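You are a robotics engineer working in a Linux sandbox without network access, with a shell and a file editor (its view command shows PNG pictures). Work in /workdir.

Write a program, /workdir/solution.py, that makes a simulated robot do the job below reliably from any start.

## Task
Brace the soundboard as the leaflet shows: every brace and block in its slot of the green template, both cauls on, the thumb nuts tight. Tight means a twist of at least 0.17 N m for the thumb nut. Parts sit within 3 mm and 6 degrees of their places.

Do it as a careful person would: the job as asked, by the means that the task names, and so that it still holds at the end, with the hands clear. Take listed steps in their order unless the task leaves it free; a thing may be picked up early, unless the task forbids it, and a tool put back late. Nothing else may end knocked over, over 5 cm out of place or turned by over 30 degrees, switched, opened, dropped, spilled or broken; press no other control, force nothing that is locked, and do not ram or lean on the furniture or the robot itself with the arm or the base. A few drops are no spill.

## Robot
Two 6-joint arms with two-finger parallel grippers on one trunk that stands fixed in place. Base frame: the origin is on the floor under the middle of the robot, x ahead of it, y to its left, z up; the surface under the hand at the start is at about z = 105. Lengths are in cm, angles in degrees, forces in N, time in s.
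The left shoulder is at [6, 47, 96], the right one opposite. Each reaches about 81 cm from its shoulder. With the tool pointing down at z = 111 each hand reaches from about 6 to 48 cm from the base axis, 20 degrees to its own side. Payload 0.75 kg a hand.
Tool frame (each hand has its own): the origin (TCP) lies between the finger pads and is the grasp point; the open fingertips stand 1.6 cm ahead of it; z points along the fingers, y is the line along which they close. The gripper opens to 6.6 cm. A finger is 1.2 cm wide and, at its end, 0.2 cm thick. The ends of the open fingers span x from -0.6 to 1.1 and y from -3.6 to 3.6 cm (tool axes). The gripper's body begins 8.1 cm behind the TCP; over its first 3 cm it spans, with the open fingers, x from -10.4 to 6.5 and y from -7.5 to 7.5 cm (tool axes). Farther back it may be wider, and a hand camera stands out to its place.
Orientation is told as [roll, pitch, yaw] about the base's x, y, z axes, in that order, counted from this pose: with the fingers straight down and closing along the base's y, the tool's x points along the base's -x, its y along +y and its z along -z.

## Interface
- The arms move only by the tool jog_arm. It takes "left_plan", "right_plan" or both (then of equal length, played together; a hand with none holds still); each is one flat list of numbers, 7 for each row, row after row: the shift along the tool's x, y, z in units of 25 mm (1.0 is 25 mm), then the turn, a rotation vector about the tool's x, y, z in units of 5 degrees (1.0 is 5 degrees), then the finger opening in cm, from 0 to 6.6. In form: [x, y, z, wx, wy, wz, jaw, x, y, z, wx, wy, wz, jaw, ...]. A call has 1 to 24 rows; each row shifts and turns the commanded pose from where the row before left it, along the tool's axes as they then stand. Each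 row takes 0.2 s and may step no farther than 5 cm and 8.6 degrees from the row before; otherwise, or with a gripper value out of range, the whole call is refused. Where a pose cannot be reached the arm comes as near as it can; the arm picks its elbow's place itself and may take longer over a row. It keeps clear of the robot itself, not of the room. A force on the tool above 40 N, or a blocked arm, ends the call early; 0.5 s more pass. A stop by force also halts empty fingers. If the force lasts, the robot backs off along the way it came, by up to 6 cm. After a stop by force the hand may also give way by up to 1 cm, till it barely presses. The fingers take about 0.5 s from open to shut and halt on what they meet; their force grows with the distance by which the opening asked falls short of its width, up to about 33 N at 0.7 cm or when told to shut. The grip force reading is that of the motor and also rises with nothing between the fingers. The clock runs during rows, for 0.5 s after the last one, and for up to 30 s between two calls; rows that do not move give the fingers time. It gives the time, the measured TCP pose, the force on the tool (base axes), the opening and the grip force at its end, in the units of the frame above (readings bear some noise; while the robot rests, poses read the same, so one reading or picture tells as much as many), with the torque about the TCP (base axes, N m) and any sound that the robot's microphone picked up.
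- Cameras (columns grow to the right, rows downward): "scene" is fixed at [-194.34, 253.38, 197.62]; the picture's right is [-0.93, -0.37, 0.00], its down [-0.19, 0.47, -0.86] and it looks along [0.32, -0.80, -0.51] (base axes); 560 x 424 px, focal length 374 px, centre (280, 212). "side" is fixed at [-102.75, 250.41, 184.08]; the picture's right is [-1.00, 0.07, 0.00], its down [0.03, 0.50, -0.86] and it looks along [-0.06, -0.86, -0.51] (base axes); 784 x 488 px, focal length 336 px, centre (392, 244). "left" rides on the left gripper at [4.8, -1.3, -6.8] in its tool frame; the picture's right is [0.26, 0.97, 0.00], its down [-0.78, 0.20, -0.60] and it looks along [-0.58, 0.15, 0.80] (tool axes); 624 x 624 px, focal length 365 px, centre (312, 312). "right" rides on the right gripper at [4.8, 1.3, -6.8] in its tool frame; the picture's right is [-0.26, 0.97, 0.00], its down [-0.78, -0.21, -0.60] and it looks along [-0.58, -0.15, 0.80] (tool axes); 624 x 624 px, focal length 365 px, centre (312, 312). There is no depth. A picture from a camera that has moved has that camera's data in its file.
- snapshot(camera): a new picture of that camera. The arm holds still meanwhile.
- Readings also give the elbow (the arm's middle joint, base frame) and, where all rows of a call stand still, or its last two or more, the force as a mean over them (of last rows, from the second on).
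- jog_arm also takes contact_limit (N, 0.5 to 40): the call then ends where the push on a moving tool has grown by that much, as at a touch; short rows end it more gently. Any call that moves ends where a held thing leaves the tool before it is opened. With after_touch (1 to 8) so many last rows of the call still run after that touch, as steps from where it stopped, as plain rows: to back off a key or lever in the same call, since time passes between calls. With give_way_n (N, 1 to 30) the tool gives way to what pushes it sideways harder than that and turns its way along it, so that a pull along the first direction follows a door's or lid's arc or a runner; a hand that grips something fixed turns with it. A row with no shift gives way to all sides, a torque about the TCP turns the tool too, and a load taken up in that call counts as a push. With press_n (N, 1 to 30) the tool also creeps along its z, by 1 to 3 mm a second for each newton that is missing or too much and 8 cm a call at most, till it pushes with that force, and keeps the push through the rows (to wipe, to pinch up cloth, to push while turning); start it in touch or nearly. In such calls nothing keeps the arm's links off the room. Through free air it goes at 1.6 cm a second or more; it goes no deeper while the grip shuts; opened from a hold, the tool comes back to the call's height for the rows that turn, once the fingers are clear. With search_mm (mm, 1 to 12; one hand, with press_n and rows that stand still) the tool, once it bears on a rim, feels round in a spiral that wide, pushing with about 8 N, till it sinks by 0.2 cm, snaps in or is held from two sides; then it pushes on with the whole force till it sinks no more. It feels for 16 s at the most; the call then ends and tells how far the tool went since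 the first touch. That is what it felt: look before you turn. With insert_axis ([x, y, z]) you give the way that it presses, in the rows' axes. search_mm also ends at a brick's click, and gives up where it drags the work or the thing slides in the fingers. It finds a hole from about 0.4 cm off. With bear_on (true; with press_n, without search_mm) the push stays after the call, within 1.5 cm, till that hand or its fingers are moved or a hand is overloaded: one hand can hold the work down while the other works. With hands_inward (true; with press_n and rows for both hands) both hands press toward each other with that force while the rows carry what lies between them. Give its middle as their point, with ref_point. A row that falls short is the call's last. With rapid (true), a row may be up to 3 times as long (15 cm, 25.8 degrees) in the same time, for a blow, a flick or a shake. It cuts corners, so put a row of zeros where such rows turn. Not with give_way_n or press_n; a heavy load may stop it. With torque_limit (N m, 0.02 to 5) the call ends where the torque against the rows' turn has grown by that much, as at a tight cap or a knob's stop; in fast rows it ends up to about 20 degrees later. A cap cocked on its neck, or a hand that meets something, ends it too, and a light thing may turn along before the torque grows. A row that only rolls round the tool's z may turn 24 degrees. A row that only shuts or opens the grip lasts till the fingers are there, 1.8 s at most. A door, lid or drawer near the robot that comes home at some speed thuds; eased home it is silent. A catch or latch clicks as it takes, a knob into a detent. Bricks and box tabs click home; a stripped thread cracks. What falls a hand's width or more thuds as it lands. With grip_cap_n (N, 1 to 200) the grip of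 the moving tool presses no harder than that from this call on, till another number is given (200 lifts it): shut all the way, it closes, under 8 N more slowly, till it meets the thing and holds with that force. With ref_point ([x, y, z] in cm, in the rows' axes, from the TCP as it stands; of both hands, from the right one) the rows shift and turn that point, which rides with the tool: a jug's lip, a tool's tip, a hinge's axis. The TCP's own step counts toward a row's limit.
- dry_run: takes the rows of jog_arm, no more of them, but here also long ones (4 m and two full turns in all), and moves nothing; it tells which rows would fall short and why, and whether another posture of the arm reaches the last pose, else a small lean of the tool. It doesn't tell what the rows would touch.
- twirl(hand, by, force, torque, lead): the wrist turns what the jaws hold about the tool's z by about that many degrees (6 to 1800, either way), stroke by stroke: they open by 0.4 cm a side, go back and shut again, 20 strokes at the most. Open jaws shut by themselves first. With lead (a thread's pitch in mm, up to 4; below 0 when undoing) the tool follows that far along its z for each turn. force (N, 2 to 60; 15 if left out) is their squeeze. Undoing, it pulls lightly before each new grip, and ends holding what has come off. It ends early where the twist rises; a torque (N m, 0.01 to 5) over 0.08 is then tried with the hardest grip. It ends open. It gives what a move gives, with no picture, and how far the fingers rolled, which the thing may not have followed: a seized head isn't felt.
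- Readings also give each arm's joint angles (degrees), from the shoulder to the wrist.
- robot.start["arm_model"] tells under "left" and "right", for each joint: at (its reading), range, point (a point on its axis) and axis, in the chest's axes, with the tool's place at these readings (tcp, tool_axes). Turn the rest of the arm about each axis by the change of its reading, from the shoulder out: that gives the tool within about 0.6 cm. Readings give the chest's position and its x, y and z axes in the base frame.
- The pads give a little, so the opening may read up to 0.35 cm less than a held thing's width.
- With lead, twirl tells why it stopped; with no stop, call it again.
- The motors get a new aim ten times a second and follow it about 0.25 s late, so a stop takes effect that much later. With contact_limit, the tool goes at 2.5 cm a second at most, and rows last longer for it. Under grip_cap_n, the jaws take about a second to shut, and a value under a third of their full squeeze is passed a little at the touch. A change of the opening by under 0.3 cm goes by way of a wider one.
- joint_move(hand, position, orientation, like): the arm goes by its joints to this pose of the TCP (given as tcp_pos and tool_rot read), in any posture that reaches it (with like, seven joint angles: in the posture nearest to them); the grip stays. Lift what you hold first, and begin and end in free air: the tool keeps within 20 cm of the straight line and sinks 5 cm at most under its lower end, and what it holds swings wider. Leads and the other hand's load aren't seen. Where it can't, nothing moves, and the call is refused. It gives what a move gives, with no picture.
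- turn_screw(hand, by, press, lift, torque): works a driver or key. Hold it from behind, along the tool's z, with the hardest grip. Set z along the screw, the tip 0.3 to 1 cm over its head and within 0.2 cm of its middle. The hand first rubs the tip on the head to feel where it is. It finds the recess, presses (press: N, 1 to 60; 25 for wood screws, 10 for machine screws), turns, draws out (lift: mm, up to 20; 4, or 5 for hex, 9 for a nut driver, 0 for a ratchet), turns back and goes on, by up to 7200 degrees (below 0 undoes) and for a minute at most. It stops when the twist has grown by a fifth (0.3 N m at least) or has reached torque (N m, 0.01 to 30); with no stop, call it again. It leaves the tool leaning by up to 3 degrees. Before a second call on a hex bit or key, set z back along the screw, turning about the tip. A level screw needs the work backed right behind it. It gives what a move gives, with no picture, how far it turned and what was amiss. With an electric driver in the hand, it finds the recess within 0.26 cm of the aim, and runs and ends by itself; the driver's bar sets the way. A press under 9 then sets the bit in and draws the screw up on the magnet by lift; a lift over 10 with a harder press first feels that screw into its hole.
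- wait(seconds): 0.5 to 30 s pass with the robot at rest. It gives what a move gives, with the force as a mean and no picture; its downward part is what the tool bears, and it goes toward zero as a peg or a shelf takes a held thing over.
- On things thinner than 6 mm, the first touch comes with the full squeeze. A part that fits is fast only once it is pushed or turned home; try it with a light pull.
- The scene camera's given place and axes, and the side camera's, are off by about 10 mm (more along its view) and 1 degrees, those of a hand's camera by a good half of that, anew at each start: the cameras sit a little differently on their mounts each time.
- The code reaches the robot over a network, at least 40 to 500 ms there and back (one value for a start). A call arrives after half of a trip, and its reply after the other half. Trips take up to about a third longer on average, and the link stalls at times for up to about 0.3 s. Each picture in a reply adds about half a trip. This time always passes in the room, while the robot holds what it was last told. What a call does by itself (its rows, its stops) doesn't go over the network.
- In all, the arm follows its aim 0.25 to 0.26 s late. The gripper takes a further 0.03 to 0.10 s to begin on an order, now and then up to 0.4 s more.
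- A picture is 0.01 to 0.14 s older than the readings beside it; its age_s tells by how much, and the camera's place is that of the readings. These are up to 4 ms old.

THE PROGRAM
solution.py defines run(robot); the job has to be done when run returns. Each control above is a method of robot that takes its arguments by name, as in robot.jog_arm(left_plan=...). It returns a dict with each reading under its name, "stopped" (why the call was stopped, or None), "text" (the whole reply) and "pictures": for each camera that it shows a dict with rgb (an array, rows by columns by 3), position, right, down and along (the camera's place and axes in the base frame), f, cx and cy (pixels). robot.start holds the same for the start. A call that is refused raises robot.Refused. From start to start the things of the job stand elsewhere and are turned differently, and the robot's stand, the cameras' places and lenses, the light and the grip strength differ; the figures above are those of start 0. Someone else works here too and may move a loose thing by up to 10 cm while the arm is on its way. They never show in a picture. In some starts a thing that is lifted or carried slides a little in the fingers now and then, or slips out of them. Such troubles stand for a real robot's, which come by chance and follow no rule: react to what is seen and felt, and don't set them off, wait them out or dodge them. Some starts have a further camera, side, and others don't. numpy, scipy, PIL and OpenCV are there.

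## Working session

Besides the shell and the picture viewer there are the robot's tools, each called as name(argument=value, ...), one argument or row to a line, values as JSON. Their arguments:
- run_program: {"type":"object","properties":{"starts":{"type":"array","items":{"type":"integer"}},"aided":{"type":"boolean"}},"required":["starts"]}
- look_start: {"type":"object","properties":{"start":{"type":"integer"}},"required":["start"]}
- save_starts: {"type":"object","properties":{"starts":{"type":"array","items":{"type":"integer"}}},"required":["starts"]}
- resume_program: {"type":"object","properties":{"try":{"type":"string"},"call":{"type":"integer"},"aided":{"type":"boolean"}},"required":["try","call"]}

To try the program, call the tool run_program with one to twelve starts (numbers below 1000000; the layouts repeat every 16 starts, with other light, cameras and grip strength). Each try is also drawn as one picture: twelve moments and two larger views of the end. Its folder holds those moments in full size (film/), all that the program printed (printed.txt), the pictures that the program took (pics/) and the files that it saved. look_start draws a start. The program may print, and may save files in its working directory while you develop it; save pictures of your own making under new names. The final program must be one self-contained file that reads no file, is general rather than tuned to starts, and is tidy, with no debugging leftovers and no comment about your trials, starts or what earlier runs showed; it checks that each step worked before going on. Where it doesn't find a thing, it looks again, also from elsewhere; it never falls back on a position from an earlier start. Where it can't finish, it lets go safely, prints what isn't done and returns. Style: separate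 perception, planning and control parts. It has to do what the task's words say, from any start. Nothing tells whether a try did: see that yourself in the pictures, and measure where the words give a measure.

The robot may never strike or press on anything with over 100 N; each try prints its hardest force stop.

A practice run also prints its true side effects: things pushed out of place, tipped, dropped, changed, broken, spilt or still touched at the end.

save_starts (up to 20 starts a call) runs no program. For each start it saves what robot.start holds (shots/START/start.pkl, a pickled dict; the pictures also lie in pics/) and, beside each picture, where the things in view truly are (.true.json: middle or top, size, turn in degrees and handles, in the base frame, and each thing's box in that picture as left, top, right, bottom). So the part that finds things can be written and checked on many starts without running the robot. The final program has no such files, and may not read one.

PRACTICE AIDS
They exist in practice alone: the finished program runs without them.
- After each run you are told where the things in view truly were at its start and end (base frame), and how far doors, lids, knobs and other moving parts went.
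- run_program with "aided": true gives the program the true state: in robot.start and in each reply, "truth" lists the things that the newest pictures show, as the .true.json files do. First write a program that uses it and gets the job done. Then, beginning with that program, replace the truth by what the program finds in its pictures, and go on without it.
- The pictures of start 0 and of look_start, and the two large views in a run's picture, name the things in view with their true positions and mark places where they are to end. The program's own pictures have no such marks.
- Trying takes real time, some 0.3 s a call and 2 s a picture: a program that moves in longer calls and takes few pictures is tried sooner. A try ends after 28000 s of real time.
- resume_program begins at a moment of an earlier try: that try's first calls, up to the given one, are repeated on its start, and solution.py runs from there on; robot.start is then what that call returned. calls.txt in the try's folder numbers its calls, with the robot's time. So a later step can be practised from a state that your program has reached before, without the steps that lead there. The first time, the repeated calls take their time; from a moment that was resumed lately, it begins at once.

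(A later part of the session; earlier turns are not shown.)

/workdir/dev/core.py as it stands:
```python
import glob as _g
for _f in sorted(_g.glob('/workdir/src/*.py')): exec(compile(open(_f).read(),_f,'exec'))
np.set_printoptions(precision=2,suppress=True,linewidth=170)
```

```bash
cd /workdir; wc -l src/*.py; cat solution.py; ls dev
```

```text
   350 src/a_geometry.py
   378 src/b_vision.py
   304 src/c_parts.py
   241 src/d_scene.py
   389 src/e_planning.py
   158 src/f_control.py
   183 src/g_rig.py
   298 src/h_hands.py
   237 src/i_job.py
  2538 total
import sys; sys.path.insert(0,'/workdir/dev')
exec(open('/workdir/dev/core.py').read()); exec(open('/workdir/dev/x.py').read())
_run=run; _Job=Job
def run(robot):
    global Job
    r=Log(robot); rig=_Job(r); guard(rig,5,2100); Job=lambda r: rig
    try: _run(r)
    except Abort as e: say('FATAL',e); dump(rig,'fail'); print('FATAL',e)
    print('end',clock(rig),len([p for p in rig.scene.parts if p.placed]),sum(p.tight for p in rig.scene.parts))
__pycache__
_e.py
ba0.pkl
ba0.py
ba0.txt
core.py
e1.py
e2.py
ed.py
edit.sh
err0.py
err1.py
explib.py
fing0.py
geo1.py
geo2.py
kin.py
layouts.pkl
layouts.py
lint.py
logs.py
mo.pkl
mock.py
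mont.py
off.py
ortho.py
plt.py
rv.py
seats.py
t_board.py
t_cal.py
t_dbg.py
t_env.py
t_fm.py
t_goal.py
t_hand.py
t_hold.py
t_hov.py
t_hz.py
t_k.py
t_lag.py
t_log.py
t_miss.py
t_nut.py
t_plan.py
t_prof.py
t_shape.py
t_smoke.py
t_spot.py
t_stiff.py
t_str.py
t_tilt.py
t_tip.py
t_tr.py
t_z.py
x.py
```

```bash
cd /workdir; cat src/a_geometry.py src/b_vision.py
```

```text
"""Braces a guitar soundboard with two arms.

The program has five parts: geometry (shapes and kinematics), perception (what the hand cameras
show), planning (grasps and paths), control (moving the arms) and the job itself.
Lengths are in cm and angles in degrees. Poses are 4 x 4 matrices in the base frame.
"""
import itertools
from dataclasses import dataclass

import cv2
import numpy as np
from scipy.interpolate import CubicSpline
from scipy.ndimage import map_coordinates
from scipy.spatial import ConvexHull
from scipy.spatial.transform import Rotation

# ======================================================================================
# Geometry: poses, solids, the board, the parts and the arms
# ======================================================================================

SIDES = ("left", "right")
SIGN = {"left": 1, "right": -1}
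UP = np.array([0.0, 0.0, 1.0])


def other(side):
    return "right" if side == "left" else "left"


def unit(v):
    return v / np.maximum(np.linalg.norm(v, axis=-1, keepdims=True), 1e-12)


def rot(axis, angle):
    """Rotation matrices about a coordinate axis, for one angle or an array of them."""
    a = np.radians(angle)
    i, j = (axis + 1) % 3, (axis + 2) % 3
    m = np.zeros(np.shape(a) + (3, 3))
    m[..., axis, axis] = 1
    m[..., i, i] = m[..., j, j] = np.cos(a)
    m[..., j, i] = np.sin(a)
    m[..., i, j] = -np.sin(a)
    return m


def turn(vector):
    return Rotation.from_rotvec(vector, degrees=True).as_matrix()


def turn_vector(matrix):
    return Rotation.from_matrix(matrix).as_rotvec(degrees=True)


def pose(position=(0, 0, 0), rotation=np.eye(3)):
    t = np.zeros(np.broadcast_shapes(np.shape(position)[:-1], np.shape(rotation)[:-2]) + (4, 4))
    t[..., :3, :3], t[..., :3, 3], t[..., 3, 3] = rotation, position, 1
    return t


def flat_pose(x, y, z, yaw):
    return pose((x, y, z), rot(2, yaw))


def inverse(t):
    r = np.swapaxes(t[..., :3, :3], -1, -2)
    return pose(-(r @ t[..., :3, 3:])[..., 0], r)


def carry(t, points):
    return np.asarray(points) @ t[:3, :3].T + t[:3, 3]


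def carry_all(poses, points):
    return points @ np.swapaxes(poses[..., :3, :3], -1, -2) + poses[..., None, :3, 3]


def shifted(t, shift):
    """The pose moved along the base's axes."""
    return pose(t[..., :3, 3] + shift, t[..., :3, :3])


def nudged(t, step):
    """The pose shifted by step[:3] and turned by step[3:], in its own axes."""
    return t @ pose(step[..., :3], turn(step[..., 3:]))


def difference(a, b):
    """The step that nudges pose a onto pose b."""
    d = inverse(a) @ b
    return np.concatenate([d[..., :3, 3], turn_vector(d[..., :3, :3])], axis=-1)


def blend(a, b, share):
    share = np.asarray(share, float)[..., None]
    return nudged(a, share * difference(a, b))


def turned_about(t, point, angles):
    """The pose turned clockwise about the vertical through a point."""
    return pose(point, rot(2, -np.asarray(angles))) @ shifted(t, -point)


def yaw_of(t):
    return np.degrees(np.arctan2(t[1, 0], t[0, 0]))


def tilt_of(t):
    return np.degrees(np.arccos(np.clip(t[2, 2], -1, 1)))


def laid_flat(t, height):
    return flat_pose(*t[:2, 3], height, yaw_of(t))


class Solid:
    """A convex body, given by its corners."""

    def __init__(self, corners, planes=None):
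        self.corners = np.asarray(corners, float)
        self.planes = np.unique(ConvexHull(self.corners).equations.round(6), axis=0) if planes is None else planes

    def moved(self, t):
        normals = self.planes[:, :3] @ t[:3, :3].T
        return Solid(carry(t, self.corners), np.c_[normals, self.planes[:, 3] - normals @ t[:3, 3]])

    def clearance(self, points):
        """A lower bound of each point's distance; negative inside."""
        return (points @ self.planes[:, :3].T + self.planes[:, 3]).max(axis=-1)

    def hides(self, eye, points, margin=0.0):
        """Which points lie behind the body, as seen from the eye."""
        start = self.planes[:, :3] @ eye + self.planes[:, 3] - margin
        rate = (points - eye) @ self.planes[:, :3].T
        rate[np.abs(rate) < 1e-9] = 1e-9
        at = -start / rate
        enter = np.where(rate < 0, at, 0).max(axis=-1)
        leave = np.where(rate > 0, at, 1).min(axis=-1)
        return np.maximum(enter, 0) < np.minimum(leave, 1)


def box(x, y, z):
    return Solid(list(itertools.product(x, y, z)))


def cylinder(radius, bottom, top, centre=(0, 0), facets=24):
    a = np.linspace(0, 2 * np.pi, facets, endpoint=False)
    return Solid([(centre[0] + radius * np.cos(b), centre[1] + radius * np.sin(b), z) for b in a for z in (bottom, top)])


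def skin(solid, spacing):
    """Points spread over a convex body's surface."""
    points = [solid.corners]
    for a, b, c in solid.corners[ConvexHull(solid.corners).simplices]:
        n = int(np.ceil(max(np.linalg.norm(a - b), np.linalg.norm(a - c), np.linalg.norm(b - c)) / spacing * 2))
        points.append([(i * a + j * b + (n - i - j) * c) / n for i in range(n + 1) for j in range(n + 1 - i)])
    points = np.vstack(points)
    return points[np.unique(np.round(points / spacing), axis=0, return_index=True)[1]]


# --- The arms ---------------------------------------------------------------------------

TOOL_DOWN = np.diag([-1.0, 1.0, -1.0])
FLANGE = np.array([[0.0, 0, 1], [0, 1, 0], [-1, 0, 0]])
UPPER_ARM = np.array([6.0, 0.0, 30.0])
FOREARM, HAND = 30.0, 20.0
JOINT_LOW = np.array([-175.0, -104, 13, -175, -105, -175])
JOINT_HIGH = np.array([175.0, 70, 178, 175, 126, 175])
PAD_X, TIP_Z = 0.315, 1.6


def shoulder(side):
    return np.array([6.0, 47.0 * SIGN[side], 96.0])


def arm_chain(side, q):
    """Elbow, wrist and tool pose for joint angles q (..., 6)."""
    s = SIGN[side]
    upper = rot(2, -s * q[..., 0]) @ rot(1, q[..., 1])
    elbow = shoulder(side) + upper @ UPPER_ARM
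    fore = upper @ rot(1, q[..., 2] - 90)
    wrist = elbow + FOREARM * fore[..., 0]
    hand = fore @ rot(0, -s * q[..., 3]) @ rot(1, q[..., 4]) @ rot(0, -s * q[..., 5])
    return elbow, wrist, pose(wrist + HAND * hand[..., 0], hand @ FLANGE)


def forward(side, q):
    return arm_chain(side, q)[2]


def backward(side, t):
    """Joint angles for tool poses, and how much farther the wrist could still reach."""
    s = SIGN[side]
    wrist = t[..., :3, 3] - HAND * t[..., :3, 2] - shoulder(side)
    upper, crook = np.linalg.norm(UPPER_ARM), np.arctan2(UPPER_ARM[0], UPPER_ARM[2])
    distance = np.linalg.norm(wrist, axis=-1)
    bend = np.arccos(np.clip((distance ** 2 - upper ** 2 - FOREARM ** 2) / (2 * upper * FOREARM), -1, 1))
    lean = (np.arctan2(np.hypot(wrist[..., 0], wrist[..., 1]), wrist[..., 2])
            - np.arctan2(FOREARM * np.sin(bend), upper + FOREARM * np.cos(bend)))
    heading = np.arctan2(wrist[..., 1], wrist[..., 0])
    fore = rot(2, np.degrees(heading)) @ rot(1, np.degrees(lean + bend) - 90)
    m = np.swapaxes(fore, -1, -2) @ t[..., :3, :3] @ FLANGE.T
    q = [-s * heading, lean - crook, bend + crook, -s * np.arctan2(m[..., 1, 0], -m[..., 2, 0]),
         np.arccos(np.clip(m[..., 0, 0], -1, 1)), -s * np.arctan2(m[..., 0, 1], m[..., 0, 2])]
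    return np.degrees(np.stack(q, axis=-1)), upper + FOREARM - distance


def jacobian(side, q):
    """How the tool moves (shift, turn; its own axes) for one degree of each joint."""
    return difference(forward(side, q), forward(side, q + 0.01 * np.eye(6))).T / 0.01


def tool_pose(position, yaw=0.0, lean=0.0, roll=0.0):
    """Fingers down, then leaning outward along the yaw direction."""
    return pose(position, rot(2, yaw) @ rot(1, -np.asarray(lean)) @ rot(0, roll) @ TOOL_DOWN)


def camera_mount(side):
    s = SIGN[side]
    axes = np.array([[0.2568 * s, 0.9665, 0], [-0.7749, 0.2060 * s, -0.5975], [-0.5776, 0.1532 * s, 0.8019]])
    return pose((4.775, -1.275 * s, -6.76), Rotation.from_matrix(axes.T).as_matrix())


FINGER_WEDGE = Solid([(0.805, 0, 1.6), (-0.175, 0, 1.6), (0.805, 0.177, 1.6), (-0.175, 0.177, 1.6),
                      (1.45, 0.5, -3.4), (-1.93, 0.5, -3.4), (1.83, 2.38, -3.4), (-1.93, 2.38, -3.4)])
FINGER_ROOT = Solid([(x, y, z) for y in (0.5, 3.0) for x, z in
                     ((1.8, -3.3), (3.0, -4.2), (3.6, -5.5), (3.6, -8.2), (-3.2, -8.2), (-1.95, -3.3))])


def finger_solids(gap, shape=FINGER_WEDGE):
    """Both fingers in the tool's axes."""
    return [shape.moved(pose((0, s * gap / 2, 0), np.diag([1.0, s, 1.0]))) for s in (1, -1)]


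# --- The board and the parts ---------------------------------------------------------------

TABLE_Z, BOARD_Z, FLOOR_Z, TEMPLATE_Z = 80.0, 82.0, 82.35, 82.7
SLOT_DEPTH = TEMPLATE_Z - FLOOR_Z
COLLAR_Z, STUD_TOP_Z = 83.92, 86.5
STUDS = [(-13.8, -2.0), (13.8, -2.0), (-13.8, -14.2), (13.8, -14.2)]
SOUND_HOLE = (0.0, -9.0, 3.58)
OUTLINE_RADII = [20.28, 20.32, 20.40, 20.53, 20.68, 20.79, 20.81, 20.71, 20.45, 20.08, 19.57, 18.96, 18.23,
                 17.41, 16.53, 15.59, 14.63, 13.66, 12.80, 12.12, 11.65, 11.42, 11.41, 11.66, 12.27, 13.47,
                 15.29, 17.15, 18.65, 19.77, 20.57, 21.08, 21.33, 21.42, 21.40, 21.34, 21.30]
SLOT_PLAY = (0.16, 0.10)


@dataclass(eq=False)
class Kind:
    """A kind of part. Its own frame lies in the middle of its foot, x along its length, towards its notch."""
    name: str
    family: str
    size: tuple
    count: int = 1
    notch: float = 0.0

    def __post_init__(self):
        length, width, height = self.size
        self.profile = [(-length / 2, height), (length / 2, height)]
        if self.family == "brace":
            flat = length / 2 - min(3.5, 0.22 * length)
            self.profile = [(-length / 2, 0.6 * height), (-flat, height), (flat, height), (length / 2, 0.6 * height)]
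        section = self.profile + [(length / 2, 0), (-length / 2, 0)]
        self.solid = Solid([(x, y, z) for y in (-width / 2, width / 2) for x, z in section])
        if self.family == "nut":
            self.solid = Solid(np.vstack([cylinder(*c).corners for c in ((0.7, 0, height), (1.22, 0.55, 1.3), (1.15, 1, height))]))


LOWER_CROSS = Kind("lower cross brace", "brace", (27.5, 0.9, 1.6), notch=3.25)
UPPER_CROSS = Kind("upper cross brace", "brace", (25.5, 0.9, 1.6), notch=2.25)
SHOULDER_BAR = Kind("shoulder bar", "brace", (18.5, 0.9, 1.6))
LONG_TONE_BAR = Kind("long tone bar", "brace", (15.0, 0.8, 1.3))
SHORT_TONE_BAR = Kind("short tone bar", "brace", (12.0, 0.8, 1.3))
FINGER_BRACE = Kind("finger brace", "brace", (6.2, 0.8, 1.3), 2)
SHORT_BRACE = Kind("short brace", "brace", (4.2, 0.8, 1.3), 4)
NECK_BLOCK = Kind("neck block", "block", (5.5, 3.0, 6.0))
TAIL_BLOCK = Kind("tail block", "block", (5.0, 1.8, 6.5))
CAUL = Kind("caul", "caul", (31.0, 2.2, 1.4), 2)
NUT = Kind("thumb nut", "nut", (2.5, 2.5, 1.4), 4)
KINDS = [LOWER_CROSS, UPPER_CROSS, SHOULDER_BAR, LONG_TONE_BAR, SHORT_TONE_BAR, FINGER_BRACE, SHORT_BRACE,
         NECK_BLOCK, TAIL_BLOCK, CAUL, NUT]
PART_SKIN = {kind: skin(kind.solid, 1.0) for kind in KINDS}

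# The slots in the board's frame: kind, x, y and direction.
SLOTS = [(LOWER_CROSS, -2.298, 0.298, -45), (UPPER_CROSS, 1.591, -0.409, -135),
         (LONG_TONE_BAR, -1.39, 8.795, -21), (SHORT_TONE_BAR, 2.205, 12.29, -21), (SHOULDER_BAR, 0, -14.2, 0),
         (FINGER_BRACE, 6.364, -2, -45), (FINGER_BRACE, -6.364, -2, 45),
         (SHORT_BRACE, 9.19, 2.243, -45), (SHORT_BRACE, -9.19, 2.243, 45),
         (SHORT_BRACE, 5, -11, 90), (SHORT_BRACE, -5, -11, 90),
         (NECK_BLOCK, 0, -18.3, 0), (TAIL_BLOCK, 0, 17.9, 0)]

# Every place that takes a part, in the leaflet's order: the slots, then the cauls, then the nuts.
PLACES = ([(kind, flat_pose(x, y, FLOOR_Z, yaw)) for kind, x, y, yaw in SLOTS]
          + [(CAUL, flat_pose(0, y, COLLAR_Z, 0)) for _, y in STUDS[::2]]
          + [(NUT, flat_pose(x, y, COLLAR_Z + CAUL.size[2], 0)) for x, y in STUDS])


NUT_RUN, NUT_TURN = 0.53, 2180.0    # how far a nut sinks, and about how far it turns, from the top of its thread to the caul


def nut_place(number, turned):
    return shifted(PLACES[number][1], UP * NUT_RUN * np.clip(1 - turned / NUT_TURN, 0, 1))


def template_outline(step=1.5):
    """Points on the template's outer edge, and their outward normals."""
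    radius = CubicSpline(np.linspace(0, 180, len(OUTLINE_RADII)), OUTLINE_RADII, bc_type="clamped")

    def at(a):
        return np.c_[np.sin(np.radians(a)), np.cos(np.radians(a))] * radius(np.abs(a))[:, None]

    a = np.arange(-180 + step / 2, 180, step)
    along = unit(at(a + 0.01) - at(a - 0.01))
    return at(a), np.c_[-along[:, 1], along[:, 0]]


def template_edges():
    """Points on every edge of the template, normals that point into the green, and slot numbers."""
    points, normals = template_outline(1.0)
    spokes = rot(2, np.arange(0, 360, 5))[:, :2, 0]
    points, normals = [points, SOUND_HOLE[:2] + SOUND_HOLE[2] * spokes], [-normals, spokes]
    owner = [np.full(len(points[0]) + len(spokes), -1)]
    for number, (kind, x, y, yaw) in enumerate(SLOTS):
        play = SLOT_PLAY[::-1] if kind.family == "block" else SLOT_PLAY
        half = (np.array(kind.size[:2]) + play) / 2
        for axis, s in itertools.product((0, 1), (1, -1)):
            span = half[1 - axis] - 0.25
            local = np.zeros((max(3, int(span / 0.2)), 2))
            local[:, axis], local[:, 1 - axis] = s * half[axis], np.linspace(-span, span, len(local))
            world = local @ rot(2, yaw)[:2, :2].T + (x, y)
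            world = world[np.linalg.norm(world - (0, -2), axis=1) > 1.2]
            points.append(world)
            normals.append(np.tile(s * rot(2, yaw)[:2, axis], (len(world), 1)))
            owner.append(np.full(len(world), number))
    return np.vstack(points), np.vstack(normals), np.concatenate(owner)


def on_green(points):
    """Which points, given in the board's frame, lie over the template and not over one of its openings."""
    flat = points[..., :2]
    bearing = np.degrees(np.abs(np.arctan2(flat[..., 0], flat[..., 1])))
    green = np.linalg.norm(flat, axis=-1) < np.interp(bearing, np.linspace(0, 180, len(OUTLINE_RADII)), OUTLINE_RADII)
    green &= np.linalg.norm(flat - SOUND_HOLE[:2], axis=-1) > SOUND_HOLE[2]
    for kind, x, y, yaw in SLOTS:
        green &= (np.abs((flat - (x, y)) @ rot(2, yaw)[:2, :2]) > np.array(kind.size[:2]) / 2 + 0.08).any(axis=-1)
    return green


STUD_SOLIDS = [s for c in STUDS for s in (cylinder(0.75, BOARD_Z, COLLAR_Z, c, 8), cylinder(0.3, COLLAR_Z, STUD_TOP_Z, c, 8))]
BOARD_HALF, FOOT_X, FOOT_Y = 16.8, 13.6, 19.5
BOARD_SOLID = box((-BOARD_HALF, BOARD_HALF), (-23.0, 22.0), (TABLE_Z, BOARD_Z))


# ======================================================================================
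# Perception: fitting known shapes to the edges in a picture
# ======================================================================================

class View:
    """One picture of a hand camera, with the arm's state when it was taken."""

    def __init__(self, side, picture, joints, gap):
        self.side, self.joints, self.gap = side, joints, gap
        self.rgb = np.asarray(picture["rgb"])
        self.colours = self.rgb.astype(np.float32)
< truncated lines 364-427 >
... (g > 0.92 * b)


def sample(image, pixels):
    if image.ndim == 3:
        return np.stack([sample(image[..., c], pixels) for c in range(3)], axis=-1)
    return map_coordinates(image, [pixels[..., 1] - 0.5, pixels[..., 0] - 0.5], order=1, mode="nearest")


def find_steps(image, pixels, normals, reach):
    """Along each normal, where the image falls (or its colour changes) most steeply, and by how much per pixel."""
    offsets = np.arange(-np.ceil(reach) - 1.5, np.ceil(reach) + 1.51, 0.5)
    profile = sample(image, pixels[:, None] + normals[:, None] * offsets[:, None])
    fall = profile[:, :-2] - profile[:, 2:]
    fall = (fall[:, :-2] + 2 * fall[:, 1:-1] + fall[:, 2:]) / 4
    fall = np.linalg.norm(fall, axis=2) if image.ndim == 3 else fall
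    offsets = offsets[2:-2]
    best = (fall * (1 - 0.3 * (offsets / (reach + 1)) ** 2))[:, 1:-1].argmax(axis=1) + 1
    a, b, c = (fall[np.arange(len(best)), best + k] for k in (-1, 0, 1))
    found = offsets[best] + 0.25 * np.clip((a - c) / np.minimum(a - 2 * b + c, -1e-6), -1, 1)
    return pixels + normals * found[:, None], np.where((b >= a) & (b >= c), b, 0)


def outline_points(view, corners, spacing, camera=None, wanted=None):
    """Points on the outline of a convex body as the camera sees it, with outward normals in the picture."""
    pixels = view.project(corners, camera)
    ring = cv2.convexHull(pixels.astype(np.float32), returnPoints=False)[:, 0]
    points, normals = [np.zeros((0, 3))], [np.zeros((0, 2))]
    for i, j in zip(ring, np.roll(ring, -1)):
        edge = pixels[j] - pixels[i]
        length = np.linalg.norm(edge)
        if length < 2 or (wanted and not wanted(i, j)):
            continue
        normal = np.array([edge[1], -edge[0]]) / length
        normal *= np.sign(normal @ (pixels[i] - pixels[ring].mean(axis=0)))
        count = int(np.clip(max(length / spacing, min(3, length / 3)), 1, 80))
        inset = min(0.5, 2.0 / length)
        share = inset + (1 - 2 * inset) * (np.arange(count) + 0.5) / count
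        points.append(corners[i] + share[:, None] * (corners[j] - corners[i]))
        normals.append(np.tile(normal, (count, 1)))
    return np.vstack(points), np.vstack(normals)


def robust_fit(misfit, start, scale, prior=None, rounds=4):
    """Least squares that shrugs off outliers. The prior is an information matrix about zero.

    Gives the values, the information that the data hold about them, and the final misfits.
    """
    x = np.array(start, float)
    prior = 1e-6 * np.eye(len(x)) if prior is None else prior
    for _ in range(rounds):
        r = misfit(x)
        slope = np.array([misfit(x + 1e-3 * e) - r for e in np.eye(len(x))]).T / 1e-3
        weight = 1 / (1 + (r / scale) ** 2) / scale ** 2
        information = slope.T @ (slope * weight[:, None])
        x -= np.linalg.solve(information + prior, slope.T @ (r * weight) + prior @ x)
    return x, information, misfit(x)


def prior_of(*spreads):
    return np.diag(1.0 / np.square(np.hstack(spreads)))


TEMPLATE_EDGES = template_edges()
MAP_SCALE, MAP_HALF = 10, 45


def outline_distance_map():
    """Distance to the template's outer edge on a grid in the board's frame; negative inside."""
    inside = np.zeros((2 * MAP_HALF * MAP_SCALE,) * 2, np.uint8)
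    cv2.fillPoly(inside, [np.round((template_outline()[0] + MAP_HALF) * MAP_SCALE - 0.5).astype(np.int32)], 1)
    return (cv2.distanceTransform(1 - inside, cv2.DIST_L2, 5) - cv2.distanceTransform(inside, cv2.DIST_L2, 5)) / MAP_SCALE


OUTLINE_DISTANCE = outline_distance_map()


def green_patches(view):
    """The large green areas of a picture, with their slots closed, and where the fingers are."""
    r, g, b = view.channels(1.0)
    green = view.green()
    dark = cv2.morphologyEx(((np.maximum(r, b) < 80) & ~green).astype(np.uint8), cv2.MORPH_OPEN, np.ones((11, 11)))
    fingers = cv2.dilate(dark & view.finger_mask(1.2), np.ones((15, 15))) > 0
    solid = cv2.morphologyEx((green & ~fingers).astype(np.uint8), cv2.MORPH_OPEN, np.ones((5, 5)))
    count, labels, stats, _ = cv2.connectedComponentsWithStats(solid)
    areas = stats[1:, cv2.CC_STAT_AREA]
    large = np.isin(labels, 1 + np.flatnonzero(areas > max(1500, 0.1 * areas.max(initial=0))))
    return cv2.morphologyEx(large.astype(np.uint8), cv2.MORPH_CLOSE, np.ones((15, 15))), fingers


def spot_board(view):
    """A rough pose of the board from the green in one picture, or None."""
    patches, fingers = green_patches(view)
    rows, columns = np.mgrid[8:view.size[1]:16, 8:view.size[0]:16].reshape(2, -1)
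    ground = view.on_plane(np.c_[columns, rows], TEMPLATE_Z)[:, :2]
    usable = ~fingers[rows, columns] & (np.linalg.norm(ground - (55, 0), axis=1) < 50)
    ground, green = ground[usable], patches[rows, columns][usable] > 0
    if green.sum() < 40:
        return None
    best, steps = (-np.inf, None), np.arange(-14, 14.1, 2.0)
    places = ground[green].mean(axis=0) + np.array(list(itertools.product(steps, steps)))
    for yaw in range(-180, 180, 10):
        local = (ground - places[:, None]) @ rot(2, yaw)[:2, :2]
        depth = np.clip(sample(OUTLINE_DISTANCE, (local + MAP_HALF) * MAP_SCALE), -2, 2)
        score = (depth * np.where(green, -1, 1)).mean(axis=1)
        if score.max() > best[0]:
            best = score.max(), flat_pose(*places[score.argmax()], 0, yaw)
    return best[1]


def align_outline(view, camera, prior):
    """Brings the camera (in the board's frame) near its true pose by the green's outer edge."""
    patches, fingers = green_patches(view)
    contours = cv2.findContours(patches, cv2.RETR_EXTERNAL, cv2.CHAIN_APPROX_NONE)[0]
    if not contours:
        return camera
    pixels = np.vstack(contours)[::4, 0]
    near_finger = cv2.dilate(fingers.astype(np.uint8), np.ones((9, 9)))[pixels[:, 1], pixels[:, 0]] > 0
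    pixels = pixels[view.in_frame(pixels, 10) & ~near_finger] + 0.5
    if len(pixels) < 30:
        return camera

    def misfit(step):
        ground = view.on_plane(pixels, TEMPLATE_Z, nudged(camera, step))
        return sample(OUTLINE_DISTANCE, (ground[:, :2] + MAP_HALF) * MAP_SCALE)

    step = np.zeros(6)
    for scale in (2.0, 1.0, 0.5, 0.25):
        step = robust_fit(misfit, step, scale, prior * 10, 5)[0]
    return nudged(camera, step)


@dataclass
class Sighting:
    """A camera pose measured against the board or against the fingers."""
    side: str
    joints: np.ndarray
    camera: np.ndarray
    covariance: np.ndarray
    on_board: bool


def fit_camera(view, camera, edges, image, reaches, prior, least):
    """Moves a camera pose till known edges lie on the picture's; edges(camera) gives points and normals."""
    step = np.zeros(6)
    for reach in reaches:
        now = nudged(camera, step)
        points, normals = edges(now)
        if len(points) < least:
            return None
        found, strength = find_steps(image, view.project(points, now), normals, reach)
        clear = strength > 5
        if clear.sum() < least:
            return None
        points, normals, found = points[clear], normals[clear], found[clear]
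        step, information, left = robust_fit(
            lambda s: ((view.project(points, nudged(camera, s)) - found) * normals).sum(axis=1),
            step, max(0.4, reach / 5), prior, 3)
    if (np.abs(left) < 0.7).sum() < max(least, 0.6 * len(clear)):
        return None
    return nudged(camera, step), np.linalg.inv(information / 8 + 1e-3 * np.eye(6))


def sight_board(view, board, solids, filled, prior, rough=False):
    """The camera's pose in the board's frame, from the edges of the template. A rough start needs more of them."""
    camera = inverse(board) @ view.camera
    mount = inverse(view.tool) @ view.camera
    if rough:
        camera = align_outline(view, camera, prior)
    flat, inward, owner = TEMPLATE_EDGES
    free = ~np.isin(owner, filled)
    flat, inward, in_slot = flat[free], np.c_[inward[free], np.zeros(free.sum())], owner[free] >= 0
    fingers = [s.moved(inverse(view.camera)) for s in view.fingers]
    solids = [s.moved(inverse(board)) for s in solids] + STUD_SOLIDS

    def edges(now):
        wall_seen = ((now[:2, 3] - flat) * inward[:, :2]).sum(axis=1) < 0
        points = np.c_[flat, np.where(wall_seen, FLOOR_Z, TEMPLATE_Z)]
        pixels = view.project(points, now)
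        along = view.project(points + 0.05 * np.cross(UP, inward), now) - pixels
        normals = unit(np.c_[-along[:, 1], along[:, 0]])
        across = ((view.project(points + 0.5 * inward, now) - pixels) * normals).sum(axis=1)
        sight = unit(points - now[:3, 3])
        hidden_width = (TEMPLATE_Z - FLOOR_Z) * np.abs((sight * inward).sum(axis=1) / sight[:, 2])
        use = view.in_frame(pixels, 8) & (np.abs(across) > 2.5) & (hidden_width * in_slot < 0.6)
        for solid in solids + [s.moved(now) for s in fingers]:
            use[use] = ~solid.hides(now[:3, 3], points[use], 0.2)
        return points[use], (normals * np.sign(across)[:, None])[use]

    reaches = (14, 9, 6, 4, 2.5, 2) if rough else (7, 4, 2.5, 2)
    fit = fit_camera(view, camera, edges, view.channels()[0], reaches, prior, 90 if rough else 40)
    return fit and Sighting(view.side, view.joints, *fit, True)


def sight_fingers(view, mount, rough=False):
    """The camera's pose in the tool's frame, from the outlines of the empty fingers."""
    def edges(now):
        found = [outline_points(view, s.corners, 8, now, lambda i, j: min(i, j) < 4) for s in finger_solids(view.gap)]
        points, normals = (np.vstack(x) for x in zip(*found))
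        use = (points[:, 2] > -1.9) & view.in_frame(view.project(points, now), 8)
        return points[use], -normals[use]

    brightness = 60 * np.log(view.rgb.max(axis=2).astype(np.float32) + 25)
    if rough:
        shifts = np.array(list(itertools.product(np.arange(-1.8, 1.81, 0.3), repeat=3)))
        smooth = cv2.GaussianBlur(np.minimum(brightness, 300), (0, 0), 4)
        points, normals = edges(mount)
        pixels = view.project(points - shifts[:, None], mount)
        contrast = sample(smooth, pixels - 8 * normals) - sample(smooth, pixels + 8 * normals)
        mount = shifted(mount, shifts[np.clip(contrast, -30, 30).mean(axis=1).argmax()])
    reaches = (20, 12, 8, 5, 3, 2) if rough else (5, 3, 2)
    fit = fit_camera(view, mount, edges, brightness, reaches, prior_of([0.8] * 3, [0.5] * 3), 25)
    return fit and Sighting(view.side, view.joints, *fit, False)


class Calibration:
    """Where the hands, their cameras and the board truly are.

    Each arm has six joint offsets, a shift of its base and six errors of its camera's mount.
    """
    SPREAD = np.array([1, 1, 1, 4, 4, 4] + [1.0] * 3 + [0.6] * 6)
    BOARD_NOISE = np.diag(np.square([0.03] * 3 + [0.05] * 3))
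    FINGER_NOISE = np.diag(np.square([0.03] * 3 + [0.15, 0.15, 0.08]))

    def __init__(self):
        self.values = np.zeros(33)
        self.covariance = np.diag(np.concatenate([self.SPREAD, self.SPREAD, [10, 10, 15]]) ** 2)
        self.before = self.values, self.covariance
        self.board_guess = np.eye(4)
        self.sightings = []
        self.nominal_mounts = {side: camera_mount(side) for side in SIDES}

    @staticmethod
    def board_doubt(shift, angle):
        return np.diag(np.r_[np.zeros(30), shift, shift, angle] ** 2)

    def loosen_board(self, shift, angle, guess=None):
        """The board may have moved by about so much: earlier sightings no longer pin it down."""
        if guess is not None:
            step = inverse(self.board_guess) @ guess
            self.values = np.r_[self.values[:30], step[:2, 3], yaw_of(step)]
        self.covariance = self.covariance + self.board_doubt(shift, angle)
        self.before, self.sightings = (self.values, self.covariance), []

    def errors(self, side, values=None):
        values = self.values if values is None else values
        return values[:15] if side == "left" else values[15:30]

    def board(self, values=None):
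        x, y, yaw = (self.values if values is None else values)[30:]
        return self.board_guess @ flat_pose(x, y, 0, yaw)

    def mount(self, side, values=None):
        return nudged(self.nominal_mounts[side], self.errors(side, values)[9:])

    def tool(self, side, joints, values=None):
        errors = self.errors(side, values)
        return shifted(forward(side, joints + errors[:6]), errors[6:9])

    def camera(self, side, joints, values=None):
        return self.tool(side, joints, values) @ self.mount(side, values)

    def joints_for(self, side, tool):
        """The readings at which the tool truly has this pose, and the reach that is left."""
        errors = self.errors(side)
        joints, spare = backward(side, shifted(tool, -errors[6:9]))
        return joints - errors[:6], spare

    def camera_doubt(self, side, joints, shift=0.0, angle=0.0):
        """The covariance of the camera's pose against the board, if the board may also have moved by about so much."""
        def seen(values):
            return inverse(self.board(values)) @ self.camera(side, joints, values)

        slope = difference(seen(self.values), np.array([seen(self.values + 1e-3 * e) for e in np.eye(33)])).T / 1e-3
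        return slope @ (self.covariance + self.board_doubt(shift, angle)) @ slope.T + 25 * self.BOARD_NOISE

    def is_surprising(self, sighting):
        """Whether a sighting lies farther from what was expected than the arm's errors explain."""
        miss = difference(inverse(self.board()) @ self.camera(sighting.side, sighting.joints), sighting.camera)
        return miss @ np.linalg.solve(self.camera_doubt(sighting.side, sighting.joints) + sighting.covariance, miss) > 5

    def add(self, sighting):
        self.sightings.append(sighting)
        groups = []
        for side, on_board in itertools.product(SIDES, (True, False)):
            own = [s for s in self.sightings if s.side == side and s.on_board == on_board]
            if own:
                noise = self.BOARD_NOISE if on_board else self.FINGER_NOISE
                whiten = np.linalg.inv(np.linalg.cholesky(np.array([s.covariance + noise for s in own])))
                groups.append((side, on_board, np.array([s.joints for s in own]), np.array([s.camera for s in own]), whiten))

        def misfit(values):
            parts = []
            for side, on_board, joints, cameras, whiten in groups:
                model = inverse(self.board(values)) @ self.camera(side, joints, values) if on_board else self.mount(side, values)
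                parts.append((whiten @ difference(cameras, model)[..., None]).ravel())
            return np.concatenate(parts)

        centre, prior = self.before[0], np.linalg.inv(self.before[1])
        step = robust_fit(lambda v: misfit(centre + v) / 30, self.values - centre, 1.0, prior / 900, 2)[0]
        step, information, _ = robust_fit(lambda v: misfit(centre + v) / 2.5, step, 1.0, prior / 6.25, 3)
        self.values, self.covariance = centre + step, np.linalg.inv(6.25 * information + prior)
```

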